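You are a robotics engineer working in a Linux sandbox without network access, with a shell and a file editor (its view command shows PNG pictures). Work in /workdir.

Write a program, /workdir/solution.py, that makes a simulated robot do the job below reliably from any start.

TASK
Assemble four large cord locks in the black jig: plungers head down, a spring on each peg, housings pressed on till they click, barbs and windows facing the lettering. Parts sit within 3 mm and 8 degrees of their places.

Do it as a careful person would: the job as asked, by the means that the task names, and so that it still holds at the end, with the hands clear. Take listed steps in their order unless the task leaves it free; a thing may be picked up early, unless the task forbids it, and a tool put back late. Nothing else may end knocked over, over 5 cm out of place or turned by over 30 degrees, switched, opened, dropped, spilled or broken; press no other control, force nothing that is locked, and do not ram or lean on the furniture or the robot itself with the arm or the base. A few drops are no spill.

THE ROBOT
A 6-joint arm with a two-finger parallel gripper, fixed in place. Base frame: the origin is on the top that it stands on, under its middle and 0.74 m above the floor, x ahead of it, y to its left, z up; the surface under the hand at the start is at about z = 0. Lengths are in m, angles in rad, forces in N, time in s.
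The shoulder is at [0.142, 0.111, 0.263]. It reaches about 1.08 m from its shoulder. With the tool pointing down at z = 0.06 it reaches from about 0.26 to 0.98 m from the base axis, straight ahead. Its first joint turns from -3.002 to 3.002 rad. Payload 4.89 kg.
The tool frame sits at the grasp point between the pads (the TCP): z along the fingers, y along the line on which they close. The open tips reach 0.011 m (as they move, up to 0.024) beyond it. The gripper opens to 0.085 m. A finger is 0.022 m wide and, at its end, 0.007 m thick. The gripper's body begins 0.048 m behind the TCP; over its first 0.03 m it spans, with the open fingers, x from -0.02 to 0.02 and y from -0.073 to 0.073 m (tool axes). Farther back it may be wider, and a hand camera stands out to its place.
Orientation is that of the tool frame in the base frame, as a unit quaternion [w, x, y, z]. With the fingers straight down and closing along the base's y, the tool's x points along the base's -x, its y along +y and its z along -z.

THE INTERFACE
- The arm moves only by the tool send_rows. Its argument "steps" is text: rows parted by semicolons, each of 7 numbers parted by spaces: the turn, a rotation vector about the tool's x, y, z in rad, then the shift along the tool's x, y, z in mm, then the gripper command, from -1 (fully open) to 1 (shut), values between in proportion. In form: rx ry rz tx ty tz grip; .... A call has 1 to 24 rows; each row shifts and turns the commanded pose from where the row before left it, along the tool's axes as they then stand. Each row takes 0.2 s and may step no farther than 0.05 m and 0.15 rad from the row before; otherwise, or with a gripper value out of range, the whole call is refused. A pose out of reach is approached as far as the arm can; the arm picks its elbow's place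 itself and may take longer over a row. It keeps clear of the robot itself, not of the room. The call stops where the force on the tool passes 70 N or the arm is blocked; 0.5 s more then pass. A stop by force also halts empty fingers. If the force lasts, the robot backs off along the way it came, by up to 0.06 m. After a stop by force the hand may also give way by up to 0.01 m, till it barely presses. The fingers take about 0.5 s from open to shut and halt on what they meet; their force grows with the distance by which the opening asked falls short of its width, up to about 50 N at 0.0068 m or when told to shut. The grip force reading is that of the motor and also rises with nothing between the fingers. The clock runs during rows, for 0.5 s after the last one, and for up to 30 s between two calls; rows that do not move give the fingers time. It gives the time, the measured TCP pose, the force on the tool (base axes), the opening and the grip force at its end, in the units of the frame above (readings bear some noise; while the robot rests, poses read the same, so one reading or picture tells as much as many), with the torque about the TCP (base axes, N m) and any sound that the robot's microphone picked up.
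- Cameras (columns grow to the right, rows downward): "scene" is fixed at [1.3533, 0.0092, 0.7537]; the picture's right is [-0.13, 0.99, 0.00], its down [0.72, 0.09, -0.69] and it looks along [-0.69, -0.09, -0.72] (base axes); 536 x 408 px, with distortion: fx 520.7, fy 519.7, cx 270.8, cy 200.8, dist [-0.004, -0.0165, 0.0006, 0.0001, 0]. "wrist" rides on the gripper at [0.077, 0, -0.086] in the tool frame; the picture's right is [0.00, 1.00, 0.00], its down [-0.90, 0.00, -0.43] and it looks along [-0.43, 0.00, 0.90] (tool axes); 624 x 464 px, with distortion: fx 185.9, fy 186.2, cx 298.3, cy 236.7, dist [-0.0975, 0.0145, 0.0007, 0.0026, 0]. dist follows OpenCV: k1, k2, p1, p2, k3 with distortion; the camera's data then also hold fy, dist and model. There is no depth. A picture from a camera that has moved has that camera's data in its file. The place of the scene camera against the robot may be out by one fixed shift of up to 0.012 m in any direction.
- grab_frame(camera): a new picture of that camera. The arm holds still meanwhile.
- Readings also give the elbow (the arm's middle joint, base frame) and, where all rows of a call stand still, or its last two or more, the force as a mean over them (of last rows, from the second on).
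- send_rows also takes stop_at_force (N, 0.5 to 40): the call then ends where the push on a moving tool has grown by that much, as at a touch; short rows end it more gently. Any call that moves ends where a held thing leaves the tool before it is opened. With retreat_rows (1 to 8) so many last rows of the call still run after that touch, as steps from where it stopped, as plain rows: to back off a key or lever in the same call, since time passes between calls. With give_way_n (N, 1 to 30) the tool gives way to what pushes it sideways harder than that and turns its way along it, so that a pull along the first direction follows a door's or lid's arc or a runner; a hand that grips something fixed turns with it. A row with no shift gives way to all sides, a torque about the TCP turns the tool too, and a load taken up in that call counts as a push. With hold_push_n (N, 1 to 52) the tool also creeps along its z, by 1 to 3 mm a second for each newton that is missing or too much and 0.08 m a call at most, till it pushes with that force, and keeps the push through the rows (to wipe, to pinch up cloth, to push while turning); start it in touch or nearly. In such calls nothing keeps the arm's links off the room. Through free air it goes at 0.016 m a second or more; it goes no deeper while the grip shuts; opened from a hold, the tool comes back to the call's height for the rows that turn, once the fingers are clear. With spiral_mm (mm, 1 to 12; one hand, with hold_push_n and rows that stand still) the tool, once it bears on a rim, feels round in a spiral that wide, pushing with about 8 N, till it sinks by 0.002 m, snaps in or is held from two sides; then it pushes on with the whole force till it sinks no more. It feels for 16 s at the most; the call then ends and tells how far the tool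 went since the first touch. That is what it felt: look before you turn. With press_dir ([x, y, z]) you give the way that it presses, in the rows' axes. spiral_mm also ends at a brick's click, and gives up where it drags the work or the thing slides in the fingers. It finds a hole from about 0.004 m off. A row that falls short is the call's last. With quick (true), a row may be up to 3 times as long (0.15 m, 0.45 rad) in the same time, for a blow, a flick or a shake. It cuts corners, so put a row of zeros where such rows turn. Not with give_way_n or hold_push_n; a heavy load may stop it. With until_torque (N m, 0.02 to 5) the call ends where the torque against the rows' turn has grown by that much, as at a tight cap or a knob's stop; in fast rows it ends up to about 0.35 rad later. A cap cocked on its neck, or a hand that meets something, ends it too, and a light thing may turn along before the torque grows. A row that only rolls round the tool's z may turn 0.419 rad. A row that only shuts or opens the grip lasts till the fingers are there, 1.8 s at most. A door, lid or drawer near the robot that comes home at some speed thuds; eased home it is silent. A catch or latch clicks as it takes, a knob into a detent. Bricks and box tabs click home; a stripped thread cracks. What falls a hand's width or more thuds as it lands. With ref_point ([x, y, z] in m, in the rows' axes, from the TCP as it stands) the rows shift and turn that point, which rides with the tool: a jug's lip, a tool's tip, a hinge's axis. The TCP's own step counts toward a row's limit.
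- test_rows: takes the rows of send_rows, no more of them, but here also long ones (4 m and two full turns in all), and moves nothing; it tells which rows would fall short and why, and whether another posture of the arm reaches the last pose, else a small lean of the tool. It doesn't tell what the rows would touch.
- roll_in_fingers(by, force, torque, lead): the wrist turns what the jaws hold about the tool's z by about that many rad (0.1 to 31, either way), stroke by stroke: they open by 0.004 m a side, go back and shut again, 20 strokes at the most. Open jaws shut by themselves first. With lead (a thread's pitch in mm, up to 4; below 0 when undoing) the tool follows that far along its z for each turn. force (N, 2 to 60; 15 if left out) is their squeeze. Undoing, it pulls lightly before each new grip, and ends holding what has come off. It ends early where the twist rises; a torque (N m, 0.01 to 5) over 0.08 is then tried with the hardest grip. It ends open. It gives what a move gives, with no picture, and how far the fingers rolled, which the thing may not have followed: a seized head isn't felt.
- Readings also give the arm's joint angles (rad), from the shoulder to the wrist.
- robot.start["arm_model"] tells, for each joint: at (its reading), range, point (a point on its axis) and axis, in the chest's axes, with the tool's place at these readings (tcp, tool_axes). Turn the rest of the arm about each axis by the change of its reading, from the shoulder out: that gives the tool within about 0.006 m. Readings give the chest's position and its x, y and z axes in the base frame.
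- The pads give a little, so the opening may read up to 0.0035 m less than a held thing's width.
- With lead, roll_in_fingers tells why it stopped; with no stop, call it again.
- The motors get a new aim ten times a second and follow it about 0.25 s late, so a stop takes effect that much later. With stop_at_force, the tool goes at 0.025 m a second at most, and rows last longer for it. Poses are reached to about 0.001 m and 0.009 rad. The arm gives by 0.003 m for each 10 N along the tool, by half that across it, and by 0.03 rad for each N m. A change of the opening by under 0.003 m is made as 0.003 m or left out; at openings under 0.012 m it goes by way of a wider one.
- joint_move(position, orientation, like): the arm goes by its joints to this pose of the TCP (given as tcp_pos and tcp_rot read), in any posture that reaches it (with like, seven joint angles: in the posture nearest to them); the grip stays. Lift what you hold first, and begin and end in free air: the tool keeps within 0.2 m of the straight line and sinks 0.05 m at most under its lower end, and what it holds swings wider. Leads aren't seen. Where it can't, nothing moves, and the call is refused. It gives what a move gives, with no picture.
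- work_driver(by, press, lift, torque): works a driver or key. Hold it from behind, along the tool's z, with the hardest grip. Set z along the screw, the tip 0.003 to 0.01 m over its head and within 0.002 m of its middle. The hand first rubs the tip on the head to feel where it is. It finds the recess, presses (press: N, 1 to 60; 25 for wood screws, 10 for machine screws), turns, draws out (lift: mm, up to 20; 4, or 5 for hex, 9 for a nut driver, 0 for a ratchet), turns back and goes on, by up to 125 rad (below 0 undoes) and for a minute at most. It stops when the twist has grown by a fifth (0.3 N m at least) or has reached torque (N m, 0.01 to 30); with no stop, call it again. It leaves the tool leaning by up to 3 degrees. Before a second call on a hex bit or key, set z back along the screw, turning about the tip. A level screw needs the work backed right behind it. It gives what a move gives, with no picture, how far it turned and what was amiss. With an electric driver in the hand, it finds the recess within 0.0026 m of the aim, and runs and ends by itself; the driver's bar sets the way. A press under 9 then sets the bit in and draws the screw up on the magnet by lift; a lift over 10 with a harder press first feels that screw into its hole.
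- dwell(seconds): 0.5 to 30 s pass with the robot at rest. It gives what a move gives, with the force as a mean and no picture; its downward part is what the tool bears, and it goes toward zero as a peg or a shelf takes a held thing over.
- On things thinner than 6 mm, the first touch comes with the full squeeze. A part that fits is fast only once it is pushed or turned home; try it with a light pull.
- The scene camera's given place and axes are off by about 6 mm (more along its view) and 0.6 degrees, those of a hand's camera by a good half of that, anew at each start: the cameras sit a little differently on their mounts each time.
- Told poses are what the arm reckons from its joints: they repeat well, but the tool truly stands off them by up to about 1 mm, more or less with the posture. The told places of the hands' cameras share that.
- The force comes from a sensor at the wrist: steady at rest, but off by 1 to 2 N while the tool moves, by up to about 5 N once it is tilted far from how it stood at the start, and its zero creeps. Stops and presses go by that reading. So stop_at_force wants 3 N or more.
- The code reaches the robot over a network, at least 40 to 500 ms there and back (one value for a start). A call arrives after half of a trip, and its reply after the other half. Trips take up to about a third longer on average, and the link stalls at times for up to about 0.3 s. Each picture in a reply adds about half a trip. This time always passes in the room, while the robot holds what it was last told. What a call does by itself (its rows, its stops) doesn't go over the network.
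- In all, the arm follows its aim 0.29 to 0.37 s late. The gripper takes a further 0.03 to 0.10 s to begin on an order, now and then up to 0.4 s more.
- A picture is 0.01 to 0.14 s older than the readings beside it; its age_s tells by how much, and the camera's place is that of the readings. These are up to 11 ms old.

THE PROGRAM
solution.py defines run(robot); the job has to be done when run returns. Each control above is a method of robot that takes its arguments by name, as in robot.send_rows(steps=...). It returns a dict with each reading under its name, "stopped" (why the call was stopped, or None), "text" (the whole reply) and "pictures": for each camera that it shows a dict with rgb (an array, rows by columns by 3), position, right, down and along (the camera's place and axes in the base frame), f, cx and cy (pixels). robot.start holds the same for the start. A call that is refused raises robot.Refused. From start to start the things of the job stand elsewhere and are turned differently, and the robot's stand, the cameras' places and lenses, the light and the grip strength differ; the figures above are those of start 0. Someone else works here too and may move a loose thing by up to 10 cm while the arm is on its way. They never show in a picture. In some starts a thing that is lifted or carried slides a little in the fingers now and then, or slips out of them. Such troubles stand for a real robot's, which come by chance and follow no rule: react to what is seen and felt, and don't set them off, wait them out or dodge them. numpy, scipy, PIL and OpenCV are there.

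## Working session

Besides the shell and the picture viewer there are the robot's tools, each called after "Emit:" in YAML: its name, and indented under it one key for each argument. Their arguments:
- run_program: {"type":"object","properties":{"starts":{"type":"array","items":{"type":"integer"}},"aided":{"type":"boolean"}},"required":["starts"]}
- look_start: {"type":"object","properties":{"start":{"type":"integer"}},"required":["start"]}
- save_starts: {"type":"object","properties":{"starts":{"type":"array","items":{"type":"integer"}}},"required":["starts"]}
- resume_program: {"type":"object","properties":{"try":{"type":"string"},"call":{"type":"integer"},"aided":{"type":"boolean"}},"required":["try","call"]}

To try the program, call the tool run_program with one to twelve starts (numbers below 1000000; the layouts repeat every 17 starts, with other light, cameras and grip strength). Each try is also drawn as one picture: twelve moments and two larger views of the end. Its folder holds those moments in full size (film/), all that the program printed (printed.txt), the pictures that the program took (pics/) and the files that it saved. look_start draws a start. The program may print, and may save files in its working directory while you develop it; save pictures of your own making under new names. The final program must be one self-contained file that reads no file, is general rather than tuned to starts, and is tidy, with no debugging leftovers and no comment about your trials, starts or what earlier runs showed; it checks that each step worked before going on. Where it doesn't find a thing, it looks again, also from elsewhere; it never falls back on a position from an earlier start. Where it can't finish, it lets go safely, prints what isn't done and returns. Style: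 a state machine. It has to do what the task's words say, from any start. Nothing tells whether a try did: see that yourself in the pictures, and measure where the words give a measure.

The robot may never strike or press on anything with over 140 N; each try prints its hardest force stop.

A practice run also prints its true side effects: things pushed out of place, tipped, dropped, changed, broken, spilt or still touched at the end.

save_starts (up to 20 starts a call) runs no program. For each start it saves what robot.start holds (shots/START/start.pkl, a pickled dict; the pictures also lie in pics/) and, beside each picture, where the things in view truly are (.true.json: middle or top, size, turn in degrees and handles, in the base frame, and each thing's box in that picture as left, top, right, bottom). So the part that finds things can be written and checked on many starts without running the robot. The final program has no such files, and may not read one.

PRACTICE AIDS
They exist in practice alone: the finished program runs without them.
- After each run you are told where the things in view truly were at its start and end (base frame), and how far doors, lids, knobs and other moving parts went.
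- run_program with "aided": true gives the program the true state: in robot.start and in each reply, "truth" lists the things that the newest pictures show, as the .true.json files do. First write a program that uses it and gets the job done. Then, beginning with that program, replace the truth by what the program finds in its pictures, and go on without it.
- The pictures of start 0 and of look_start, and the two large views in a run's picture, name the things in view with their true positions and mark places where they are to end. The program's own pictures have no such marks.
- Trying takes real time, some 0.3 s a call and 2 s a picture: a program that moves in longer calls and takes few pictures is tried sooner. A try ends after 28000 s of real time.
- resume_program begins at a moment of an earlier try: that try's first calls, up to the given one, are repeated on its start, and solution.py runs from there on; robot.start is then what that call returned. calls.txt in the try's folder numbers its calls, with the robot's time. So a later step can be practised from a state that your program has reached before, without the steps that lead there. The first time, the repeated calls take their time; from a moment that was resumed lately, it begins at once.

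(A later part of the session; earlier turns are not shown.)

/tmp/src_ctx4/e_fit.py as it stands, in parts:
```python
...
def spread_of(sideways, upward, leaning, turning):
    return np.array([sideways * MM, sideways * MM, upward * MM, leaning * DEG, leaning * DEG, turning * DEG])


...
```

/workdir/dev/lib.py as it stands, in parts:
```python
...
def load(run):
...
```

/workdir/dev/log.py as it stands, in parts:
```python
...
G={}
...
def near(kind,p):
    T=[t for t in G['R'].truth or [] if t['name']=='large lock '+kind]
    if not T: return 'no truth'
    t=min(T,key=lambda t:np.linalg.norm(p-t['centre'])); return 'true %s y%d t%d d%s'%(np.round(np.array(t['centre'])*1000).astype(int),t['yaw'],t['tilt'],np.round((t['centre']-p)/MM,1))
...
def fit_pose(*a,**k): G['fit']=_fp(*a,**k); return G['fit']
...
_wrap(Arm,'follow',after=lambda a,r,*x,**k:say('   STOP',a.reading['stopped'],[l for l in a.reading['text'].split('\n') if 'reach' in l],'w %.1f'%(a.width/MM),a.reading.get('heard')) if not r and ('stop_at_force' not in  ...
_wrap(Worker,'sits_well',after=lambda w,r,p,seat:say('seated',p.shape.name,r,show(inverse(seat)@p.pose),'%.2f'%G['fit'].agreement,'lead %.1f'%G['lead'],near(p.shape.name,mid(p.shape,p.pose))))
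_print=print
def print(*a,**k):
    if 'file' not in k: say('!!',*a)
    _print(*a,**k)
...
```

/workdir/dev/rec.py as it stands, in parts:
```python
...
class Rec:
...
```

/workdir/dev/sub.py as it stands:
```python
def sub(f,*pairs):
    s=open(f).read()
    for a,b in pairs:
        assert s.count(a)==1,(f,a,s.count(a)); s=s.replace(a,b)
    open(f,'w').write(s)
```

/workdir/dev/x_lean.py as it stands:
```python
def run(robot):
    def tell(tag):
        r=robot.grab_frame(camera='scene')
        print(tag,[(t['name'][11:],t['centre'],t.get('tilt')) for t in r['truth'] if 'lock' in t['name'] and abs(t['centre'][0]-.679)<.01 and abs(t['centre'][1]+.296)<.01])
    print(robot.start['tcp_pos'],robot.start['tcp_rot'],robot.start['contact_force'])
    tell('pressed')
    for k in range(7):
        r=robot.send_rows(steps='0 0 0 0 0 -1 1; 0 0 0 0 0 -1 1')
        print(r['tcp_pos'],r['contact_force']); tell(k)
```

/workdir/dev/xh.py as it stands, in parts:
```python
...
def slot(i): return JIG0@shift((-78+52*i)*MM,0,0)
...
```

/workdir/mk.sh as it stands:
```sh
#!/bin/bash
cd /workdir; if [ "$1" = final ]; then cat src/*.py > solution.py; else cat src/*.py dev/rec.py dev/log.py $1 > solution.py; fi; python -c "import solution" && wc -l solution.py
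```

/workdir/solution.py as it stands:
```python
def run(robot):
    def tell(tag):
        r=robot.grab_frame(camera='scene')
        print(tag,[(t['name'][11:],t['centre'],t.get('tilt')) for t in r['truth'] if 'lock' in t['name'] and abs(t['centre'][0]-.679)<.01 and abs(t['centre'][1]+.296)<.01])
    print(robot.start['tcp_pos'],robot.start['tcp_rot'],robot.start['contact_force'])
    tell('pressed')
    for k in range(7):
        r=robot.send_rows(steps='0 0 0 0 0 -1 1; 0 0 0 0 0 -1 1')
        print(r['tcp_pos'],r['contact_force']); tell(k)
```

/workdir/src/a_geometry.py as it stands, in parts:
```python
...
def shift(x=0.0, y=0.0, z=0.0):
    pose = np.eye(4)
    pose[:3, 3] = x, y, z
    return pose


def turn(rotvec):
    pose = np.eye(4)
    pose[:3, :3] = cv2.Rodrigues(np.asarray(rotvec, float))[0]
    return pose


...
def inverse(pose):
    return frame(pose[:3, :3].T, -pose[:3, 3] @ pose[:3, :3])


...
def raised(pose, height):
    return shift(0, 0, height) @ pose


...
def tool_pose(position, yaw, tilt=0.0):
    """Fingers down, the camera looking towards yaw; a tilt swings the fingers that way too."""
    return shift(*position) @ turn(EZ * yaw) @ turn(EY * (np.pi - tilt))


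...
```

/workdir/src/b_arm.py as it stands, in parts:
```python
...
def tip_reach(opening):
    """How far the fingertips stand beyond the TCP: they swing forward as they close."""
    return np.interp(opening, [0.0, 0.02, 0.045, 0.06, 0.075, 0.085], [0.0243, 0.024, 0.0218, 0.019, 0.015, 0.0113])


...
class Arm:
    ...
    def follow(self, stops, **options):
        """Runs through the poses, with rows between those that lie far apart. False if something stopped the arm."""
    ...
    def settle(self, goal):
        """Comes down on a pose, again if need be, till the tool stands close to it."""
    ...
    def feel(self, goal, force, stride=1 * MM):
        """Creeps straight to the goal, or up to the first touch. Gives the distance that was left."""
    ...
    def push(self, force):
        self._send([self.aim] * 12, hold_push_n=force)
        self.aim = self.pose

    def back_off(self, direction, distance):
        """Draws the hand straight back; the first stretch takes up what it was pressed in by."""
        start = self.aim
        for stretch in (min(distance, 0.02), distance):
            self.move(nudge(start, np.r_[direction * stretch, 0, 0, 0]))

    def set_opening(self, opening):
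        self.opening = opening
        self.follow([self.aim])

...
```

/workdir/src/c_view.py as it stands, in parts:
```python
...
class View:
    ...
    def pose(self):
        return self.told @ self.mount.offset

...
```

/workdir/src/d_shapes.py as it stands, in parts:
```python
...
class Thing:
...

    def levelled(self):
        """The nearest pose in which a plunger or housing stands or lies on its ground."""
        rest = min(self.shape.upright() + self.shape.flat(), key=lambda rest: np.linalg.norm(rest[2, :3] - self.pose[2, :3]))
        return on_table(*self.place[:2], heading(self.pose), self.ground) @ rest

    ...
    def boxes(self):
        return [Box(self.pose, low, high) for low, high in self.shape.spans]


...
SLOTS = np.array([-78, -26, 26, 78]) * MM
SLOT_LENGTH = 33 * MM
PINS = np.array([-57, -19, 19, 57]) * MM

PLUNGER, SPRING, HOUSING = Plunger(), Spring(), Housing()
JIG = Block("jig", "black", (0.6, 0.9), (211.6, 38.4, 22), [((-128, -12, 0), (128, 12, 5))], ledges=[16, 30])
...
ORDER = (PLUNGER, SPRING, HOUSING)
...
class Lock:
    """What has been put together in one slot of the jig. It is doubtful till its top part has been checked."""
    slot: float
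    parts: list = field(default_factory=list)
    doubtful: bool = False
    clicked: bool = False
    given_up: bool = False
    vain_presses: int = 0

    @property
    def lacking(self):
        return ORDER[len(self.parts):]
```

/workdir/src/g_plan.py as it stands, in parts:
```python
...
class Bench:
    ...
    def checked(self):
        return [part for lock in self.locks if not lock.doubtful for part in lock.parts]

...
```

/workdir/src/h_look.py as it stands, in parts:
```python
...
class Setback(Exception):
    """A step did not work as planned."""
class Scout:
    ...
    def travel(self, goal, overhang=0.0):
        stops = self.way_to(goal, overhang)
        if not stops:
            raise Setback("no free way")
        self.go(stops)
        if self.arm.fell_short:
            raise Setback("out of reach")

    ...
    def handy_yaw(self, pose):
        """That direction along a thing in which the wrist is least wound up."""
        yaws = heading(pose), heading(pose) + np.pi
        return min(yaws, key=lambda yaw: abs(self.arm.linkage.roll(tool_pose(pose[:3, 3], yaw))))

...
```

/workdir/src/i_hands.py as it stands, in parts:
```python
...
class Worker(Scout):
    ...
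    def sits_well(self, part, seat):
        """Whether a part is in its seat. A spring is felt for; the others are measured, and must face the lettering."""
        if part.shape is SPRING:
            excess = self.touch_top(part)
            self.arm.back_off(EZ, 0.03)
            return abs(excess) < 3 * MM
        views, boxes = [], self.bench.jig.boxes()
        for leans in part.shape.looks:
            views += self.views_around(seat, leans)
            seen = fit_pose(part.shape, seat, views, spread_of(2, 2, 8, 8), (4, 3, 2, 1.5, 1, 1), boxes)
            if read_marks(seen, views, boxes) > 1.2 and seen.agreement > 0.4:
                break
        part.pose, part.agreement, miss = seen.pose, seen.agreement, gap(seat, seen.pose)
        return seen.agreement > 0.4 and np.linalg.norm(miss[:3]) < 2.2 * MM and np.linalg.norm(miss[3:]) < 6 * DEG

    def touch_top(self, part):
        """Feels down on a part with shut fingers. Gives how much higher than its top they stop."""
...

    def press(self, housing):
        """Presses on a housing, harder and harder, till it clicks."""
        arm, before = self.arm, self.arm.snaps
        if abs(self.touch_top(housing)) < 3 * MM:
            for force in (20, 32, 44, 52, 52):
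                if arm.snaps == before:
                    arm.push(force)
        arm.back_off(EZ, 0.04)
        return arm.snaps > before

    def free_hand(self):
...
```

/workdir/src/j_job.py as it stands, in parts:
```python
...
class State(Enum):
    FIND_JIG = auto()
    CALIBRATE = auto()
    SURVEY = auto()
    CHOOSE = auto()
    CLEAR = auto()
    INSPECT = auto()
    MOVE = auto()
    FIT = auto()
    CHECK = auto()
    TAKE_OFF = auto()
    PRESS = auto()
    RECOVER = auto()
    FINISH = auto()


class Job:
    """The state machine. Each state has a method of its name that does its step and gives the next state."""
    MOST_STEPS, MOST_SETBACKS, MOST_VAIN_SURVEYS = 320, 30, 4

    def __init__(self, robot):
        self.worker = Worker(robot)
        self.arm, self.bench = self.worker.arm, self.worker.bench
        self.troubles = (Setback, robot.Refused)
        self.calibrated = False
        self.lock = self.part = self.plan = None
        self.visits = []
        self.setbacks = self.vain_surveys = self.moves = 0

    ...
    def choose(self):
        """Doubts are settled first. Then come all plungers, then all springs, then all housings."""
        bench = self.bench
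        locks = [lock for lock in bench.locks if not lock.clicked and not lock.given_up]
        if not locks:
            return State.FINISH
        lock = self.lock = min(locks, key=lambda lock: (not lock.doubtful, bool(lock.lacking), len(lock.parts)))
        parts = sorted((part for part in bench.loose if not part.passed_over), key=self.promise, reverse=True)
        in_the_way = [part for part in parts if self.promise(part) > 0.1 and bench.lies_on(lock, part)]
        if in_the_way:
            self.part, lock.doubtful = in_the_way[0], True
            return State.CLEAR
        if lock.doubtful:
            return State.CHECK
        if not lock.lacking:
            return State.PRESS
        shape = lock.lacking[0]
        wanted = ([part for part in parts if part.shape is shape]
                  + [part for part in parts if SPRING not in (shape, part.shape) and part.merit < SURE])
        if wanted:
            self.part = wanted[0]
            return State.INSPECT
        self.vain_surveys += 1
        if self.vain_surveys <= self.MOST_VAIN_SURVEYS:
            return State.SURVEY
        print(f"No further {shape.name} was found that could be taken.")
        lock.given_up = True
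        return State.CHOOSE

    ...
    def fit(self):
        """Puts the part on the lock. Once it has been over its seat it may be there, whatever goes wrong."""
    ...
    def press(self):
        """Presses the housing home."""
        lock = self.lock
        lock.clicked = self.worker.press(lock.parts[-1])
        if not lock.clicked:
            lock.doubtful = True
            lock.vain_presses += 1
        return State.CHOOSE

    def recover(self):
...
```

```bash
cd /workdir && cat dev/sub.py && python - <<'E'
exec(open('dev/sub.py').read())
sub('src/d_shapes.py',
('''    vain_presses: int = 0

''','''    vain_presses: int = 0
    squeezes: int = 0

    @property
    def done(self):
        return self.clicked and not self.doubtful

'''),
('''SLOT_LENGTH = 33 * MM
''','''SLOT_LENGTH, SLOT_FLOOR, SLOT_PLAY = 33 * MM, 16 * MM, 9 * DEG
'''))
sub('src/g_plan.py',
('for lock in self.locks if not lock.doubtful for part','for lock in self.locks if lock.clicked or not lock.doubtful for part'))
sub('src/b_arm.py',
('''    def back_off(self''','''    def ease_off(self):
        """Takes a downward push back slowly, so that nothing jumps."""
        self.follow([raised(self.aim, height) for height in np.arange(1, 19) * MM])

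    def back_off(self'''))
sub('src/i_hands.py',
('''        views, boxes = [], self.bench.jig.boxes()
''','''        views, boxes, foot = [], self.bench.jig.boxes(), shift(0, 0, SLOT_FLOOR - seat[2, 3])
        guesses = [seat @ foot @ turn(EX * lean) @ inverse(foot) for lean in (0, SLOT_PLAY, -SLOT_PLAY)]
'''),
('''            seen = fit_pose(part.shape, seat, views, spread_of(2, 2, 8, 8), (4, 3, 2, 1.5, 1, 1), boxes)
''','''            fits = [fit_pose(part.shape, guess, views, spread_of(2, 2, 8, 8), (4, 3, 2, 1.5, 1, 1), boxes) for guess in guesses]
            seen = max(fits, key=lambda fit: fit.agreement)
'''),
('''        part.pose, part.agreement, miss = seen.pose, seen.agreement, gap(seat, seen.pose)
        return seen.agreement > 0.4 and np.linalg.norm(miss[:3]) < 2.2 * MM and np.linalg.norm(miss[3:]) < 6 * DEG
''','''        part.pose, part.agreement = seen.pose, seen.agreement
        return part.seen_within(seat, 2.2 * MM, 6 * DEG)
'''),
('''    def press(self, housing):
        """Presses on a housing, harder and harder, till it clicks."""
        arm, before = self.arm, self.arm.snaps
        if abs(self.touch_top(housing)) < 3 * MM:
            for force in (20, 32, 44, 52, 52):
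                if arm.snaps == before:
                    arm.push(force)
        arm.back_off(EZ, 0.04)
        return arm.snaps > before
''','''    def press(self, seat):
        """Presses on the housing in this seat, harder and harder, till it clicks."""
        arm, before = self.arm, self.arm.snaps
        if abs(self.touch_top(Thing(HOUSING, seat))) < 3 * MM:
            for force in (20, 32, 44, 52, 52):
                if arm.snaps == before:
                    arm.push(force)
            arm.ease_off()
        arm.back_off(EZ, 0.04)
        return arm.snaps > before

    def straighten(self, seat):
        """Shuts the fingers on the housing in this seat, so that its lock stands upright, and opens them again."""
        arm, thickness = self.arm, 2 * HOUSING.half[1]
        tool = tool_pose(seat[:3, 3] + EZ * (tip_reach(thickness) - 4 * MM), self.handy_yaw(seat))
        arm.set_opening(thickness + 0.02)
        self.travel(raised(tool, 0.035))
        if not arm.settle(raised(tool, 0.024)) or arm.feel(tool, 4, stride=2 * MM) > 1.5 * MM:
            raise Setback("something is in the way of the fingers")
        for opening in (0.0, thickness + 0.02):
            arm.set_opening(opening)
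        arm.back_off(EZ, 0.04)
'''))
sub('src/d_shapes.py',
('''    def levelled(self):''','''    def seen_within(self, pose, distance, angle):
        """Whether the thing was well seen, this close to a pose."""
        miss = gap(pose, self.pose)
        return self.agreement > 0.4 and np.linalg.norm(miss[:3]) < distance and np.linalg.norm(miss[3:]) < angle

    def levelled(self):'''))
sub('src/j_job.py',
('''    PRESS = auto()
''','''    PRESS = auto()
    STRAIGHTEN = auto()
    REVIEW = auto()
'''),
('''MOST_STEPS, MOST_SETBACKS, MOST_VAIN_SURVEYS = 320, 30, 4''','''MOST_STEPS, MOST_SETBACKS, MOST_VAIN_SURVEYS, MOST_SQUEEZES = 360, 30, 4, 4'''),
('''        self.calibrated = False
''','''        self.calibrated = self.reviewed = False
'''),
('''        locks = [lock for lock in bench.locks if not lock.clicked and not lock.given_up]
        if not locks:
            return State.FINISH
        lock = self.lock = min(locks, key=lambda lock: (not lock.doubtful, bool(lock.lacking), len(lock.parts)))
''','''        locks = [lock for lock in bench.locks if not lock.done and not lock.given_up]
        if not locks:
            return State.FINISH if self.reviewed else State.REVIEW
        lock = self.lock = min(locks, key=lambda lock: (not lock.doubtful, bool(lock.lacking), len(lock.parts)))
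        if lock.clicked:
            return State.CHECK
'''),
('''        lock = self.lock
        if lock.parts and not self.worker.sits_well(lock.parts[-1], self.bench.seat(lock, lock.parts[-1].shape)):
            return State.TAKE_OFF
        lock.doubtful, self.vain_surveys = False, 0
        return State.TAKE_OFF if lock.vain_presses == 2 else State.CHOOSE
''','''        lock = self.lock
        if lock.parts:
            top = lock.parts[-1]
            seat = self.bench.seat(lock, top.shape)
            if not self.worker.sits_well(top, seat):
                leans = top.shape is HOUSING and top.seen_within(seat, 5 * MM, 1.4 * SLOT_PLAY)
                return State.STRAIGHTEN if lock.clicked or leans and not lock.squeezes else State.TAKE_OFF
        lock.doubtful, self.vain_surveys = False, 0
        return State.TAKE_OFF if lock.vain_presses == 2 and not lock.clicked else State.CHOOSE
'''),
('''        lock.clicked = self.worker.press(lock.parts[-1])
        if not lock.clicked:
            lock.doubtful = True
            lock.vain_presses += 1
        return State.CHOOSE
''','''        lock.clicked = self.worker.press(self.bench.seat(lock, HOUSING))
        lock.doubtful = True
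        lock.vain_presses += not lock.clicked
        return State.CHOOSE

    def straighten(self):
        """Stands a lock upright that has tipped within the play of its slot."""
        lock = self.lock
        lock.squeezes += 1
        lock.given_up = lock.squeezes > self.MOST_SQUEEZES
        if not lock.given_up:
            self.worker.straighten(self.bench.seat(lock, HOUSING))
        return State.CHOOSE

    def review(self):
        """Has the finished locks checked once more, since later work may have touched them."""
        self.reviewed = True
        for lock in self.bench.locks:
            lock.doubtful |= lock.clicked
        return State.CHOOSE
'''),
('''            if not lock.clicked:
                print(f"Not done: lock {number} lacks {', '.join(shape.name for shape in lock.lacking) or 'the click'}.")
''','''            if not lock.clicked:
                print(f"Not done: lock {number} lacks {', '.join(shape.name for shape in lock.lacking) or 'the click'}.")
            elif lock.doubtful:
                print(f"Not done: lock {number} was not seen to stand straight.")
'''))
import pickle,numpy as np
d=pickle.load(open('runs/035_start1053/data.pkl','rb'))
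open('dev/x_lean.py','w').write('''
def run(robot):
    R=G['R']=Rec(robot); G['log']=open('log.txt','w'); job=Job(R); w=job.worker; b=job.bench; arm=job.arm
    w.mount.offset=np.array(%r); b.jig=Thing(JIG,np.array(%r)); w.area=np.array(%r); w.lowest=.034
    b.walls=[Box(np.array(p),-np.array(h),np.array(h)) for p,h in %r]
    job.calibrated=True; job.reviewed=True
    for k,l in enumerate(b.locks):
        for s in ORDER[:3 if k<2 else 2]: l.parts.append(Thing(s,b.seat(l,s)))
        l.clicked=k<2; l.given_up=k>=2; l.doubtful=k<2
    if arm.force[2]>10:
        arm.opening=0.; arm.ease_off(); arm.back_off(EZ,.04)
    else: arm.opening=0.
    st=State.CHOOSE
    while st is not State.FINISH: st=getattr(job,st.name.lower())()
    G['log'].close(); _print(open('log.txt').read())
'''%(d['mount'].tolist(),d['jig'].tolist(),d['area'].tolist(),[(p.tolist(),h.tolist()) for p,h in d['walls']]))
E
sed -i "s/show(inverse(seat)@p.pose),'%.2f'%G\['fit'\].agreement/show(inverse(seat)@p.pose),'%.2f'%p.agreement/" dev/log.py; ./mk.sh dev/x_lean.py; grep -n "class Mount" -A16 src/c_view.py
```

```text
def sub(f,*pairs):
    s=open(f).read()
    for a,b in pairs:
        assert s.count(a)==1,(f,a,s.count(a)); s=s.replace(a,b)
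    open(f,'w').write(s)
2444 solution.py
3:class Mount:
4-    """How the hand camera truly sits against its told place, in its own axes."""
5-
6-    def __init__(self):
7-        self.offset = np.eye(4)
8-
9-    def correct(self, step):
10-        self.offset = self.offset @ frame(turn(step[3:])[:3, :3], step[:3])
11-
12-
13-class View:
14-    """One picture with its camera, and the hand if that stands in the picture."""
15-
16-    def __init__(self, picture, mount=None, opening=None):
17-        u, _, vt = np.linalg.svd(np.stack([picture["right"], picture["down"], picture["along"]], 1))
18-        self.told = frame(u @ vt, picture["position"])
19-        self.mount = mount or Mount()
```

Emit:
resume_program:
  try: "035_start1053"
  call: 499
  aided: true

```text
start 1053: the program ran to its end; ended at 1074 s after 16 calls; force stops 0; side effects: none; picture: runs/037_start1053/film.png
truly, at the start (base frame, m): large lock plunger middle [0.829, -0.278, 0.012], turned -13.0 degrees; large lock spring middle [0.643, -0.249, 0.023], turned -177.0 degrees; large lock plunger middle [0.516, -0.059, 0.012], turned -146.0 degrees; large lock plunger middle [0.519, -0.201, 0.012], turned 19.0 degrees; large lock spring middle [0.567, -0.253, 0.023], turned -177.0 degrees; large lock plunger middle [0.625, -0.119, 0.012], turned 61.0 degrees; large lock spring middle [0.529, -0.255, 0.023], turned -177.0 degrees; large lock housing middle [0.447, -0.337, 0.007], turned -26.0 degrees; large lock housing middle [0.789, -0.148, 0.007], turned -5.0 degrees; large lock housing middle [0.559, -0.336, 0.007], turned -178.0 degrees; large lock housing middle [0.555, -0.137, 0.007], turned 179.0 degrees
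truly, at the end (base frame, m): large lock plunger middle [0.731, -0.295, 0.028], turned -180.0 degrees; large lock plunger middle [0.575, -0.295, 0.028], turned -180.0 degrees; large lock spring middle [0.627, -0.295, 0.039], turned 90.0 degrees; large lock plunger middle [0.679, -0.295, 0.028], turned -180.0 degrees; large lock spring middle [0.679, -0.295, 0.039], turned 100.0 degrees; large lock plunger middle [0.627, -0.295, 0.028], turned -180.0 degrees; large lock housing middle [0.731, -0.295, 0.037], turned -180.0 degrees; large lock housing middle [0.789, -0.148, 0.007], turned -5.0 degrees; large lock housing middle [0.679, -0.295, 0.037], turned -180.0 degrees; large lock housing middle [0.555, -0.137, 0.007], turned 179.0 degrees; plunger rack middle [0.703, -0.178, 0.007], turned 179.0 degrees; spring rack middle [0.586, -0.252, 0.011], turned -177.0 degrees; housing rack middle [0.653, -0.385, 0.011], turned 180.0 degrees; leaflet middle [0.759, -0.537, 0.133], turned 174.0 degrees; yellow drawcord middle [0.365, -0.228, 0.003]
  10 1064 seated housing True [-0.2 0.5 -0.9 | -0.4 0.1 0.2] 0.85 lead 2.8 true [ 731 -295   37] y-180 t0 d[-0.4  0.7 -0.1]
  16 1073 seated housing True [-0.1 0.2 -0.9 | -0.1 0.2 0.2] 0.83 lead 2.4 true [ 679 -295   37] y-180 t0 d[-0.3  0.6 -0.1]
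```

Emit:
resume_program:
  try: "035_start1053"
  call: 501
  aided: true

```text
start 1053: the program ran to its end; ended at 1094 s after 28 calls; force stops 0; side effects: none; picture: runs/038_start1053/film.png
truly, at the start (base frame, m): large lock plunger middle [0.829, -0.278, 0.012], turned -13.0 degrees; large lock spring middle [0.643, -0.249, 0.023], turned -177.0 degrees; large lock plunger middle [0.516, -0.059, 0.012], turned -146.0 degrees; large lock plunger middle [0.519, -0.201, 0.012], turned 19.0 degrees; large lock spring middle [0.567, -0.253, 0.023], turned -177.0 degrees; large lock plunger middle [0.625, -0.119, 0.012], turned 61.0 degrees; large lock spring middle [0.529, -0.255, 0.023], turned -177.0 degrees; large lock housing middle [0.447, -0.337, 0.007], turned -26.0 degrees; large lock housing middle [0.789, -0.148, 0.007], turned -5.0 degrees; large lock housing middle [0.559, -0.336, 0.007], turned -178.0 degrees; large lock housing middle [0.555, -0.137, 0.007], turned 179.0 degrees
truly, at the end (base frame, m): large lock plunger middle [0.731, -0.295, 0.028], turned -180.0 degrees; large lock plunger middle [0.575, -0.295, 0.028], turned -180.0 degrees; large lock spring middle [0.627, -0.295, 0.039], turned 90.0 degrees; large lock plunger middle [0.679, -0.295, 0.028], turned 180.0 degrees; large lock spring middle [0.679, -0.296, 0.039], turned 78.0 degrees; large lock plunger middle [0.627, -0.295, 0.028], turned -180.0 degrees; large lock housing middle [0.731, -0.295, 0.037], turned -180.0 degrees; large lock housing middle [0.789, -0.148, 0.007], turned -5.0 degrees; large lock housing middle [0.679, -0.295, 0.037], turned -180.0 degrees; large lock housing middle [0.555, -0.137, 0.007], turned 179.0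 degrees; plunger rack middle [0.703, -0.178, 0.007], turned 179.0 degrees; spring rack middle [0.586, -0.252, 0.011], turned -177.0 degrees; housing rack middle [0.653, -0.385, 0.011], turned 180.0 degrees; leaflet middle [0.759, -0.537, 0.133], turned 174.0 degrees; yellow drawcord middle [0.365, -0.228, 0.003]
   7 1060 seated housing True [-0.3 0.6 -0.8 | -0.2 0.3 0.2] 0.87 lead 2.4 true [ 731 -295   37] y-180 t0 d[-0.5  0.8 -0.2]
  13 1069 seated housing False [-0.2 3.3 -0.7 | -0.0 0.2 -9.1] 0.82 lead 2.9 true [ 679 -298   37] y-180 t9 d[-0.5  0.7 -0.3]
  13 1069 == straighten 1 None
  28 1094 seated housing True [-0.2 0.5 -0.9 | -0.0 0.3 0.3] 0.85 lead 2.8 true [ 679 -295   37] y-180 t0 d[-0.4  0.9 -0.1]
```

```bash
cd /workdir
./mk.sh
```

```text
2429 solution.py
```

Emit:
run_program:
  starts: [100,101,102,103,104,105,106,107,108]

```text
start 100: the program ran to its end; ended at 1983 s after 917 calls; force stops 0; side effects: none; picture: runs/039_start100/film.png
truly, at the start (base frame, m): large lock plunger middle [0.896, -0.309, 0.012], turned -38.0 degrees; large lock plunger middle [0.701, -0.277, 0.012], turned 160.0 degrees; large lock plunger middle [0.934, -0.138, 0.012], turned 18.0 degrees; large lock plunger middle [0.808, -0.299, 0.012], turned 20.0 degrees; large lock housing middle [0.499, -0.266, 0.007], turned 26.0 degrees; large lock housing middle [0.85, -0.208, 0.007], turned -29.0 degrees; large lock housing middle [0.561, -0.097, 0.007], turned -168.0 degrees; large lock housing middle [0.617, -0.06, 0.013], turned -99.0 degrees; red cord tip middle [0.258, -0.264, 0.006], turned -180.0 degrees; white cord tip middle [0.213, -0.264, 0.006], turned 180.0 degrees; red cord tip middle [0.299, -0.264, 0.006], turned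 180.0 degrees; white cord tip middle [0.172, -0.264, 0.006], turned -180.0 degrees; yellow cord tip middle [0.344, -0.264, 0.006], turned -180.0 degrees; blue cord tip middle [0.126, -0.264, 0.006], turned 180.0 degrees; yellow cord tip middle [0.385, -0.264, 0.006], turned 180.0 degrees; red drawcord middle [0.278, -0.178, 0.003]
truly, at the end (base frame, m): large lock housing middle [0.575, -0.245, 0.037], turned -180.0 degrees; large lock housing middle [0.731, -0.245, 0.037], turned -180.0 degrees; large lock housing middle [0.679, -0.245, 0.037], turned 180.0 degrees; large lock housing middle [0.627, -0.245, 0.037], turned -180.0 degrees; plunger rack middle [0.719, -0.086, 0.007], turned 176.0 degrees; spring rack middle [0.502, -0.182, 0.011], turned 175.0 degrees; housing rack middle [0.653, -0.335, 0.011], turned 180.0 degrees; yellow cord tip middle [0.385, -0.264, 0.006], turned 180.0 degrees; yellow drawcord middle [0.365, -0.178, 0.003]; leaflet middle [0.675, -0.479, 0.133], turned 175.0 degrees; yellow cord tip middle [0.344, -0.264, 0.006], turned -180.0 degrees; red cord tip middle [0.299, -0.264, 0.006], turned 180.0 degrees; red drawcord middle [0.278, -0.178, 0.003]; red cord tip middle [0.258, -0.264, 0.006], turned -180.0 degrees
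fit: the plunger is not in the fingers as it should be
inspect: the housing is not where it was seen
fit: the part has slipped from the fingers
clicked 4 setbacks 3 cpu 188
calls 917 pics 194 t 1982

start 101: the program ran to its end; ended at 1581 s after 774 calls; force stops 0; side effects: none; picture: runs/039_start101/film.png
truly, at the start (base frame, m): large lock plunger middle [0.829, -0.278, 0.012], turned -13.0 degrees; large lock plunger middle [0.516, -0.059, 0.012], turned -146.0 degrees; large lock plunger middle [0.519, -0.201, 0.012], turned 19.0 degrees; large lock plunger middle [0.625, -0.119, 0.012], turned 61.0 degrees; large lock housing middle [0.447, -0.337, 0.007], turned -26.0 degrees; large lock housing middle [0.789, -0.148, 0.007], turned -5.0 degrees; large lock housing middle [0.559, -0.336, 0.007], turned -178.0 degrees; large lock housing middle [0.555, -0.137, 0.007], turned 179.0 degrees; yellow drawcord middle [0.365, -0.228, 0.003]; spring rack middle [0.586, -0.252, 0.011], turned -177.0 degrees; yellow cord tip middle [0.385, -0.314, 0.006], turned 180.0 degrees; red drawcord middle [0.278, -0.228, 0.003]; yellow cord tip middle [0.344, -0.314, 0.006], turned -180.0 degrees; plunger rack middle [0.703, -0.178, 0.007], turned 179.0 degrees; red cord tip middle [0.299, -0.314, 0.006], turned 180.0 degrees; red cord tip middle [0.258, -0.314, 0.006], turned -180.0 degrees
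truly, at the end (base frame, m): large lock housing middle [0.731, -0.295, 0.037], turned -180.0 degrees; large lock housing middle [0.679, -0.295, 0.037], turned -180.0 degrees; large lock housing middle [0.575, -0.295, 0.037], turned -180.0 degrees; large lock housing middle [0.627, -0.295, 0.037], turned -180.0 degrees; plunger rack middle [0.703, -0.178, 0.007], turned 179.0 degrees; spring rack middle [0.586, -0.252, 0.011], turned -177.0 degrees; housing rack middle [0.653, -0.385, 0.011], turned 180.0 degrees; yellow cord tip middle [0.385, -0.314, 0.006], turned 180.0 degrees; leaflet middle [0.759, -0.537, 0.133], turned 174.0 degrees; red cord tip middle [0.299, -0.314, 0.006], turned 180.0 degrees; red drawcord middle [0.278, -0.228, 0.003]
move: the part has slipped from the fingers
move: something is in the way of the fingers
clicked 4 setbacks 2 cpu 100
calls 774 pics 171 t 1581

start 102: the program ran to its end; ended at 1569 s after 820 calls; force stops 0; side effects: none; picture: runs/039_start102/film.png
truly, at the start (base frame, m): large lock plunger middle [0.852, -0.181, 0.012], turned -144.0 degrees; large lock plunger middle [0.867, 0.027, 0.012], turned -42.0 degrees; large lock spring middle [0.629, -0.077, 0.023], turned -178.0 degrees; large lock plunger middle [0.742, -0.106, 0.012], turned 2.0 degrees; large lock spring middle [0.591, -0.079, 0.023], turned -178.0 degrees; large lock plunger middle [0.944, -0.121, 0.012], turned -125.0 degrees; large lock spring middle [0.553, -0.08, 0.023], turned -178.0 degrees; large lock housing middle [0.77, 0.043, 0.007], turned 9.0 degrees; large lock housing middle [0.695, 0.0, 0.007], turned -161.0 degrees; large lock housing middle [0.925, -0.182, 0.007], turned -148.0 degrees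; large lock housing middle [0.511, -0.013, 0.007], turned 140.0 degrees; red cord tip middle [0.399, -0.164, 0.006], turned 180.0 degrees; yellow cord tip middle [0.443, -0.164, 0.006], turned 180.0 degrees; red cord tip middle [0.357, -0.164, 0.006], turned 180.0 degrees; yellow cord tip middle [0.485, -0.164, 0.006], turned 180.0 degrees; white cord tip middle [0.313, -0.164, 0.006], turned 180.0 degrees
truly, at the end (base frame, m): large lock housing middle [0.779, -0.146, 0.037], turned 179.0 degrees; large lock housing middle [0.727, -0.145, 0.037], turned -180.0 degrees; large lock housing middle [0.831, -0.145, 0.037], turned -180.0 degrees; large lock housing middle [0.675, -0.145, 0.037], turned 180.0 degrees; plunger rack middle [0.857, -0.05, 0.007], turned 180.0 degrees; spring rack middle [0.611, -0.078, 0.011], turned -178.0 degrees; housing rack middle [0.752, -0.235, 0.011], turned 180.0 degrees; yellow cord tip middle [0.485, -0.164, 0.006], turned 180.0 degrees; yellow drawcord middle [0.465, -0.078, 0.003]; leaflet middle [0.84, -0.398, 0.133], turned 174.0 degrees; yellow cord tip middle [0.443, -0.164, 0.006], turned 180.0 degrees; red cord tip middle [0.399, -0.164, 0.006], turned 180.0 degrees; red drawcord middle [0.378, -0.078, 0.003]; red cord tip middle [0.357, -0.164, 0.006], turned 180.0 degrees
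fit: the part has slipped from the fingers
fit: the part has slipped from the fingers
clicked 4 setbacks 2 cpu 118
calls 820 pics 186 t 1568

start 103: the program ran to its end; ended at 1959 s after 900 calls; force stops 0; side effects: none; picture: runs/039_start103/film.png
truly, at the start (base frame, m): large lock plunger middle [0.687, -0.332, 0.012], turned -51.0 degrees; large lock spring middle [0.775, -0.028, 0.023], turned 166.0 degrees; large lock plunger middle [0.604, -0.245, 0.012], turned 68.0 degrees; large lock spring middle [0.738, -0.018, 0.023], turned 166.0 degrees; large lock plunger middle [0.913, -0.241, 0.012], turned 144.0 degrees; large lock spring middle [0.701, -0.009, 0.023], turned 166.0 degrees; large lock plunger middle [0.779, -0.158, 0.012], turned -126.0 degrees; large lock spring middle [0.664, 0.0, 0.023], turned 166.0 degrees; large lock housing middle [0.579, -0.303, 0.007], turned 81.0 degrees; large lock housing middle [0.886, -0.159, 0.007], turned 87.0 degrees; large lock housing middle [0.506, -0.118, 0.009], turned -47.0 degrees; large lock housing middle [0.583, -0.182, 0.007], turned 93.0 degrees; white cord tip middle [0.313, -0.214, 0.006], turned 180.0 degrees; red cord tip middle [0.357, -0.214, 0.006], turned 180.0 degrees; white cord tip middle [0.271, -0.214, 0.006], turned 180.0 degrees; red cord tip middle [0.399, -0.214, 0.006], turned 180.0 degrees
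truly, at the end (base frame, m): large lock plunger middle [0.675, -0.195, 0.028], turned -180.0 degrees; large lock plunger middle [0.831, -0.196, 0.028], turned -180.0 degrees; large lock plunger middle [0.779, -0.196, 0.028], turned -180.0 degrees; large lock housing middle [0.831, -0.196, 0.037], turned -180.0 degrees; large lock housing middle [0.727, -0.195, 0.037], turned -180.0 degrees; large lock housing middle [0.675, -0.195, 0.037], turned -180.0 degrees; large lock housing middle [0.779, -0.196, 0.037], turned 180.0 degrees; spring rack middle [0.719, -0.014, 0.011], turned 166.0 degrees; plunger rack middle [0.857, -0.1, 0.007], turned 180.0 degrees; housing rack middle [0.752, -0.285, 0.011], turned 180.0 degrees; yellow cord tip middle [0.485, -0.214, 0.006], turned 180.0 degrees; yellow drawcord middle [0.465, -0.128, 0.003]; leaflet middle [0.774, -0.462, 0.133], turned 180.0 degrees; yellow cord tip middle [0.443, -0.214, 0.006], turned 180.0 degrees; red cord tip middle [0.399, -0.214, 0.006], turned 180.0 degrees; red drawcord middle [0.378, -0.128, 0.003]
fit: the part has slipped from the fingers
take_off: the spring does not sit as it should
fit: the part has slipped from the fingers
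clicked 4 setbacks 3 cpu 185
calls 900 pics 200 t 1958

start 104: the program ran to its end; ended at 1628 s after 839 calls; force stops 0; side effects: none; picture: runs/039_start104/film.png
truly, at the start (base frame, m): large lock plunger middle [0.794, -0.33, 0.012], turned -42.0 degrees; large lock spring middle [0.642, -0.111, 0.023], turned 179.0 degrees; large lock plunger middle [0.639, 0.046, 0.012], turned 155.0 degrees; large lock spring middle [0.604, -0.111, 0.023], turned 179.0 degrees; large lock plunger middle [0.611, -0.24, 0.012], turned 57.0 degrees; large lock spring middle [0.566, -0.11, 0.023], turned 179.0 degrees; large lock plunger middle [0.811, 0.023, 0.012], turned 84.0 degrees; large lock spring middle [0.528, -0.109, 0.023], turned 179.0 degrees; large lock housing middle [0.716, -0.025, 0.007], turned -161.0 degrees; large lock housing middle [0.745, -0.157, 0.007], turned 164.0 degrees; large lock housing middle [0.589, -0.051, 0.007], turned -43.0 degrees; large lock housing middle [0.602, -0.144, 0.007], turned 175.0 degrees; spring rack middle [0.585, -0.11, 0.011], turned 179.0 degrees; housing rack middle [0.703, -0.285, 0.011], turned 180.0 degrees; yellow cord tip middle [0.435, -0.214, 0.006], turned 180.0 degrees; yellow cord tip middle [0.394, -0.214, 0.006], turned -180.0 degrees
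truly, at the end (base frame, m): large lock plunger middle [0.781, -0.195, 0.028], turned -180.0 degrees; large lock plunger middle [0.625, -0.195, 0.028], turned 180.0 degrees; large lock plunger middle [0.729, -0.195, 0.028], turned 180.0 degrees; large lock plunger middle [0.676, -0.195, 0.028], turned -180.0 degrees; large lock housing middle [0.781, -0.195, 0.037], turned 180.0 degrees; large lock housing middle [0.676, -0.195, 0.037], turned -180.0 degrees; large lock housing middle [0.729, -0.195, 0.037], turned 180.0 degrees; large lock housing middle [0.625, -0.195, 0.037], turned 180.0 degrees; plunger rack middle [0.808, -0.1, 0.007], turned 180.0 degrees; spring rack middle [0.585, -0.11, 0.011], turned 179.0 degrees; housing rack middle [0.702, -0.285, 0.011], turned -180.0 degrees; yellow cord tip middle [0.435, -0.214, 0.006], turned 180.0 degrees; yellow drawcord middle [0.415, -0.128, 0.003]; yellow cord tip middle [0.394, -0.214, 0.006], turned -180.0 degrees; leaflet middle [0.712, -0.469, 0.133], turned 180.0 degrees; red cord tip middle [0.349, -0.214, 0.006], turned 180.0 degrees
fit: the part has slipped from the fingers
fit: the part has slipped from the fingers
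take_off: the spring does not sit as it should
clicked 4 setbacks 3 cpu 138
calls 839 pics 187 t 1628

start 105: the program ran to its end; ended at 1975 s after 899 calls; force stops 0; side effects: none; picture: runs/039_start105/film.png
truly, at the start (base frame, m): large lock plunger middle [0.949, 0.012, 0.012], turned 123.0 degrees; large lock plunger middle [0.773, -0.005, 0.012], turned -64.0 degrees; large lock plunger middle [0.774, -0.093, 0.012], turned 145.0 degrees; large lock plunger middle [0.959, -0.204, 0.012], turned 132.0 degrees; large lock housing middle [0.906, -0.202, 0.012], turned 116.0 degrees; large lock housing middle [0.883, -0.166, 0.007], turned 84.0 degrees; large lock housing middle [0.541, -0.141, 0.007], turned 134.0 degrees; large lock housing middle [0.786, -0.284, 0.007], turned -64.0 degrees; spring rack middle [0.561, -0.027, 0.011], turned 174.0 degrees; yellow drawcord middle [0.415, -0.078, 0.003]; yellow cord tip middle [0.435, -0.164, 0.006], turned 180.0 degrees; red drawcord middle [0.328, -0.078, 0.003]; yellow cord tip middle [0.394, -0.164, 0.006], turned -180.0 degrees; red cord tip middle [0.349, -0.164, 0.006], turned 180.0 degrees; red cord tip middle [0.308, -0.164, 0.006], turned -180.0 degrees; white drawcord middle [0.243, -0.078, 0.003]
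truly, at the end (base frame, m): large lock housing middle [0.677, -0.145, 0.037], turned 180.0 degrees; large lock housing middle [0.625, -0.145, 0.037], turned 180.0 degrees; large lock housing middle [0.781, -0.145, 0.037], turned 180.0 degrees; large lock housing middle [0.729, -0.145, 0.037], turned 180.0 degrees; plunger rack middle [0.808, -0.05, 0.007], turned 180.0 degrees; spring rack middle [0.561, -0.027, 0.011], turned 174.0 degrees; housing rack middle [0.791, -0.215, 0.011], turned 176.0 degrees; yellow drawcord middle [0.415, -0.078, 0.003]; leaflet middle [0.713, -0.419, 0.133], turned 180.0 degrees; red drawcord middle [0.328, -0.078, 0.003]; red cord tip middle [0.308, -0.164, 0.006], turned -180.0 degrees
move: something is in the way of the fingers
fit: the part has slipped from the fingers
move: the part has slipped from the fingers
clicked 4 setbacks 3 cpu 134
calls 899 pics 195 t 1975

start 106: the program ran to its end; ended at 2295 s after 1170 calls; force stops 0; side effects: none; picture: runs/039_start106/film.png
truly, at the start (base frame, m): large lock plunger middle [0.909, -0.07, 0.012], turned 88.0 degrees; large lock plunger middle [0.716, -0.286, 0.012], turned 129.0 degrees; large lock plunger middle [0.496, -0.241, 0.012], turned 127.0 degrees; large lock plunger middle [0.521, -0.316, 0.012], turned 35.0 degrees; large lock housing middle [0.748, -0.381, 0.007], turned 31.0 degrees; large lock housing middle [0.69, -0.373, 0.007], turned -43.0 degrees; large lock housing middle [0.536, -0.069, 0.007], turned -151.0 degrees; large lock housing middle [0.847, -0.362, 0.007], turned -23.0 degrees; red cord tip middle [0.349, -0.264, 0.006], turned 180.0 degrees; yellow cord tip middle [0.394, -0.264, 0.006], turned -180.0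 degrees; red cord tip middle [0.308, -0.264, 0.006], turned -180.0 degrees; yellow cord tip middle [0.435, -0.264, 0.006], turned 180.0 degrees; white cord tip middle [0.263, -0.264, 0.006], turned 180.0 degrees; white cord tip middle [0.222, -0.264, 0.006], turned -180.0 degrees; red drawcord middle [0.328, -0.178, 0.003]; yellow drawcord middle [0.415, -0.178, 0.003]
truly, at the end (base frame, m): large lock plunger middle [0.624, -0.245, 0.028], turned 180.0 degrees; large lock plunger middle [0.677, -0.245, 0.028], turned 180.0 degrees; large lock spring middle [0.677, -0.245, 0.039], turned -90.0 degrees; large lock spring middle [0.624, -0.245, 0.039], turned -90.0 degrees; large lock housing middle [0.729, -0.245, 0.037], turned 180.0 degrees; large lock housing middle [0.781, -0.245, 0.037], turned 180.0 degrees; large lock housing middle [0.887, -0.352, 0.014], turned -127.0 degrees; plunger rack middle [0.807, -0.15, 0.007], turned 180.0 degrees; spring rack middle [0.696, -0.067, 0.011], turned 173.0 degrees; housing rack middle [0.703, -0.335, 0.011], turned 180.0 degrees; leaflet middle [0.713, -0.519, 0.133], turned 180.0 degrees; yellow cord tip middle [0.435, -0.264, 0.006], turned 180.0 degrees; yellow drawcord middle [0.415, -0.178, 0.003]
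fit: the part has slipped from the fingers
move: the part has slipped from the fingers
move: the plunger is not in the fingers as it should be
move: the part has slipped from the fingers
move: the fingers do not reach the ground
move: moving parts about does not help
move: the part has slipped from the fingers
No further housing was found that could be taken.
No further housing was found that could be taken.
Not done: lock 3 lacks housing.
Not done: lock 4 lacks housing.
clicked 2 setbacks 7 cpu 232
calls 1170 pics 318 t 2295

start 107: the program ran to its end; ended at 2177 s after 1090 calls; force stops 0; side effects: none; picture: runs/039_start107/film.png
truly, at the start (base frame, m): large lock plunger middle [0.82, -0.001, 0.012], turned 66.0 degrees; large lock plunger middle [0.565, -0.001, 0.012], turned -150.0 degrees; large lock spring middle [0.606, -0.052, 0.023], turned -176.0 degrees; large lock plunger middle [0.513, -0.182, 0.012], turned 90.0 degrees; large lock plunger middle [0.892, -0.126, 0.012], turned -80.0 degrees; large lock housing middle [0.558, -0.189, 0.007], turned -160.0 degrees; large lock housing middle [0.73, -0.093, 0.007], turned 31.0 degrees; large lock housing middle [0.469, -0.019, 0.007], turned -25.0 degrees; large lock housing middle [0.675, 0.011, 0.007], turned 105.0 degrees; yellow cord tip middle [0.394, -0.164, 0.006], turned -180.0 degrees; red cord tip middle [0.349, -0.164, 0.006], turned 180.0 degrees; yellow cord tip middle [0.435, -0.164, 0.006], turned 180.0 degrees; red cord tip middle [0.308, -0.164, 0.006], turned -180.0 degrees; white cord tip middle [0.263, -0.164, 0.006], turned 180.0 degrees; white cord tip middle [0.222, -0.164, 0.006], turned -180.0 degrees; blue cord tip middle [0.176, -0.164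, 0.006], turned 180.0 degrees
truly, at the end (base frame, m): large lock housing middle [0.625, -0.145, 0.037], turned 180.0 degrees; large lock housing middle [0.781, -0.145, 0.037], turned 180.0 degrees; large lock housing middle [0.677, -0.145, 0.037], turned 180.0 degrees; large lock housing middle [0.729, -0.145, 0.037], turned -180.0 degrees; spring rack middle [0.589, -0.053, 0.011], turned -176.0 degrees; plunger rack middle [0.826, -0.055, 0.007], turned 180.0 degrees; housing rack middle [0.703, -0.235, 0.011], turned 180.0 degrees; yellow cord tip middle [0.435, -0.164, 0.006], turned 180.0 degrees; yellow drawcord middle [0.414, -0.078, 0.003]; yellow cord tip middle [0.388, -0.164, 0.006], turned 176.0 degrees; leaflet middle [0.817, -0.404, 0.133], turned 178.0 degrees; red cord tip middle [0.342, -0.164, 0.006], turned 176.0 degrees; red drawcord middle [0.327, -0.078, 0.003]; red cord tip middle [0.308, -0.164, 0.006], turned -180.0 degrees
fit: the part has slipped from the fingers
take_off: the plunger does not sit as it should
fit: the spring is not in the fingers as it should be
move: the part has slipped from the fingers
fit: the part has slipped from the fingers
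fit: the housing does not go in
take_off: the housing does not sit as it should
clicked 4 setbacks 7 cpu 171
calls 1090 pics 262 t 2176

start 108: the program ran to its end; ended at 1611 s after 797 calls; force stops 0; side effects: none; picture: runs/039_start108/film.png
truly, at the start (base frame, m): large lock plunger middle [0.805, -0.371, 0.012], turned 71.0 degrees; large lock plunger middle [0.77, -0.375, 0.012], turned -69.0 degrees; large lock plunger middle [0.794, -0.318, 0.003], turned 140.0 degrees; large lock plunger middle [0.439, -0.325, 0.012], turned -52.0 degrees; large lock spring middle [0.449, -0.186, 0.023], turned -172.0 degrees; large lock housing middle [0.517, -0.313, 0.01], turned -53.0 degrees; large lock housing middle [0.889, -0.278, 0.007], turned 55.0 degrees; large lock housing middle [0.683, -0.131, 0.007], turned -33.0 degrees; large lock housing middle [0.574, -0.371, 0.007], turned -9.0 degrees; spring rack middle [0.506, -0.177, 0.011], turned -172.0 degrees; plunger rack middle [0.757, -0.2, 0.007], turned 180.0 degrees; housing rack middle [0.606, -0.411, 0.011], turned 171.0 degrees; yellow cord tip middle [0.385, -0.314, 0.006], turned 180.0 degrees; yellow drawcord middle [0.365, -0.228, 0.003]; yellow cord tip middle [0.343, -0.314, 0.006], turned 180.0 degrees; leaflet middle [0.662, -0.569, 0.133], turned 180.0 degrees
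truly, at the end (base frame, m): large lock plunger middle [0.678, -0.295, 0.028], turned 180.0 degrees; large lock plunger middle [0.575, -0.295, 0.028], turned 180.0 degrees; large lock plunger middle [0.731, -0.296, 0.028], turned 180.0 degrees; large lock plunger middle [0.627, -0.295, 0.028], turned 180.0 degrees; large lock housing middle [0.627, -0.295, 0.037], turned 180.0 degrees; large lock housing middle [0.731, -0.296, 0.037], turned 180.0 degrees; large lock housing middle [0.575, -0.295, 0.037], turned -180.0 degrees; large lock housing middle [0.678, -0.295, 0.037], turned -180.0 degrees; plunger rack middle [0.757, -0.2, 0.007], turned 180.0 degrees; spring rack middle [0.506, -0.177, 0.011], turned -172.0 degrees; housing rack middle [0.606, -0.411, 0.011], turned 171.0 degrees; yellow cord tip middle [0.385, -0.314, 0.006], turned 180.0 degrees; yellow drawcord middle [0.365, -0.228, 0.003]; yellow cord tip middle [0.343, -0.314, 0.006], turned 180.0 degrees; leaflet middle [0.662, -0.569, 0.133], turned 180.0 degrees; red cord tip middle [0.299, -0.314, 0.006], turned 180.0 degrees
fit: the part has slipped from the fingers
clicked 4 setbacks 1 cpu 85
calls 797 pics 161 t 1611
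```

```bash
cd /workdir
grep -n "" runs/039_start106/log.txt | sed -n '/press 0/,$p' | cut -d: -f2- | cut -c1-230 | sed 's/no truth//' | head -190
```

```text
 729 1436 == press 0 housing
 736 1449    feel left 3.3 under 51.2 xy [-0.22  0.12] F [ 0.5 -0.6  0.4] 
 737 1452    push 20 under 50.1 [-2.9 -1.  18.7] None
 738 1455    push 32 under 49.0 [-11.6   3.9  42.3] snap
 748 1470 seated housing True [0.0 0.6 -0.7 | -0.2 0.1 0.2] 0.91 lead 2.5 
 754 1481 insp housing [886.8 -352.7 14.1 | -126.7 -0.0 -179.7] 0.86 lead 2.9 gr 0 
 760 1493 insp housing [690.2 -373.6 7.1 | -43.2 0.0 90.0] 0.91 lead 1.9 gr 0 
 760 1493 == move 1 housing
 760 1493 pick w40.4 o52.4 tilt 0 camz -0.00 held [0.0 0.0 16.2 | 126.0 0.0 -90.0] under 1.1
 763 1502    there True 0.89 [ 0.09  0.11 -0.02]
 767 1511    feel left 2.2 under -0.4 xy [0.13 0.14] F [ 0.6 -1.2  0.8] 
 774 1529    feel left 5.0 under 0.9 xy [ 0.54 -0.08] F [ 0.6 -0.8  0.7] 
 785 1546 insp housing [538.5 -340.0 7.1 | 78.5 0.0 90.0] 0.88 lead 1.5 gr 0 
 785 1546 == move 1 housing
 785 1546 pick w43.2 o55.2 tilt 55 camz 0.82 held [-6.5 -0.0 17.5 | 90.0 0.0 -145.0] under 0.8
 789 1556    there True 0.92 [ 0.67 -0.05 -0.02]
 793 1565    feel left 2.0 under -0.5 xy [ 0.37 -0.41] F [ 2.  -3.8  1.2] 
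 800 1578    STOP stopped in row 23: the held thing left the tool; the commanded pose is now the measured one [] w 0.0 thud
 800 1578 !! move: the part has slipped from the fingers
 800 1578 == recover 1 housing
 805 1584 == survey 1 housing
 825 1621 [('h', 0.79, 508, -391), ('h', 0.81, 639, -151), ('h', 0.88, 887, -353)]
 832 1647 insp housing [507.1 -390.8 7.1 | 174.7 0.0 -90.0] 0.89 lead 5.0 gr 0 
 842 1666 insp housing [638.3 -150.7 7.1 | -179.6 0.0 90.0] 0.90 lead 1.5 gr 0 
 842 1666 == move 1 housing
 842 1666 pick w43.2 o55.2 tilt 55 camz 0.82 held [-6.5 0.0 17.5 | 90.0 0.0 -145.0] under 0.8
 846 1674    there True 0.90 [ 0.14  0.67 -0.02]
 849 1682    feel left 1.6 under -1.0 xy [-0.2   0.36] F [1.1 0.  2.9] 
 860 1706    feel left 6.5 under 0.9 xy [-0.03 -0.11] F [-1.2  1.1  1.3] 
 870 1723 insp housing [579.9 -151.1 14.4 | 99.2 0.0 0.0] 0.85 lead 2.8 gr 0 
 870 1723 == fit 1 housing
 870 1723 pick w13.7 o25.7 tilt 0 camz 0.00 held [0.0 0.0 18.1 | 0.0 0.0 180.0] under 8.4
 873 1728    there True 0.91 [-0.3   0.17  0.  ]
 887 1758    feel left 2.3 under 33.2 xy [-0.15 -0.44] F [-0.2 -0.2  1.5] 
 897 1769 seated housing True [-0.6 -0.0 0.5 | -0.4 0.1 0.1] 0.87 lead 2.8 
 897 1769 == press 1 housing
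 902 1779    feel left 3.4 under 51.3 xy [ 0.05 -0.14] F [ 0.7 -0.2  1.4] 
 903 1782    push 20 under 50.0 [-4.1  0.  20.8] None
 904 1785    push 32 under 48.9 [-5.6  1.2 32. ] snap
 914 1799 seated housing True [-0.5 0.7 -0.9 | -0.3 0.2 0.1] 0.90 lead 2.8 
 920 1811 insp housing [886.8 -352.7 14.0 | -126.6 -0.0 -179.7] 0.87 lead 2.8 gr 0 
 920 1811 == survey 2 None
 954 1875 [('h', 0.68, 508, -391), ('h', 0.88, 887, -353)]
 960 1896 insp housing [507.1 -390.9 7.1 | 174.7 0.0 -90.0] 0.89 lead 5.0 gr 0 
 967 1912 insp housing [886.9 -352.7 14.1 | -126.7 -0.0 -179.7] 0.86 lead 2.8 gr 0 
 967 1912 == survey 2 None
1011 1983 [('h', 0.79, 507, -390), ('h', 0.86, 887, -353)]
1017 2007 insp housing [507.2 -390.7 7.1 | 174.6 0.0 -90.0] 0.87 lead 5.2 gr 0 
1024 2023 insp housing [887.0 -352.7 14.1 | -126.6 -0.1 -179.6] 0.85 lead 2.8 gr 0 
1024 2023 == survey 2 None
1083 2121 [('h', 0.67, 508, -391), ('h', 0.84, 888, -353)]
1090 2149 insp housing [507.2 -390.8 7.1 | 174.6 0.0 -90.0] 0.86 lead 5.4 gr 0 
1097 2165 insp housing [886.9 -352.8 14.0 | -126.7 -0.0 -179.7] 0.86 lead 2.8 gr 0 
1097 2165 == survey 2 None
1141 2236 [('h', 0.78, 507, -390), ('h', 0.86, 887, -353)]
1147 2260 insp housing [507.3 -390.5 7.1 | 174.7 0.0 -90.0] 0.88 lead 5.0 gr 0 
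1154 2276 insp housing [887.0 -352.6 14.1 | -126.8 -0.0 -179.7] 0.86 lead 2.9 gr 0 
1154 2276 !! No further housing was found that could be taken.
1154 2276 !! No further housing was found that could be taken.
1154 2276 == review 3 None
1160 2284 seated housing True [0.2 0.6 -0.6 | -0.2 0.1 0.1] 0.90 lead 2.5 
1166 2291 seated housing True [-0.6 0.6 -0.8 | -0.4 0.1 0.1] 0.90 lead 2.5 
1166 2291 == finish 1 None
1170 2296 !! Not done: lock 3 lacks housing.
1170 2296 !! Not done: lock 4 lacks housing.
1170 2296 !! clicked 2 setbacks 7 cpu 232
1170 2296 !! calls 1170 pics 318 t 2295
```

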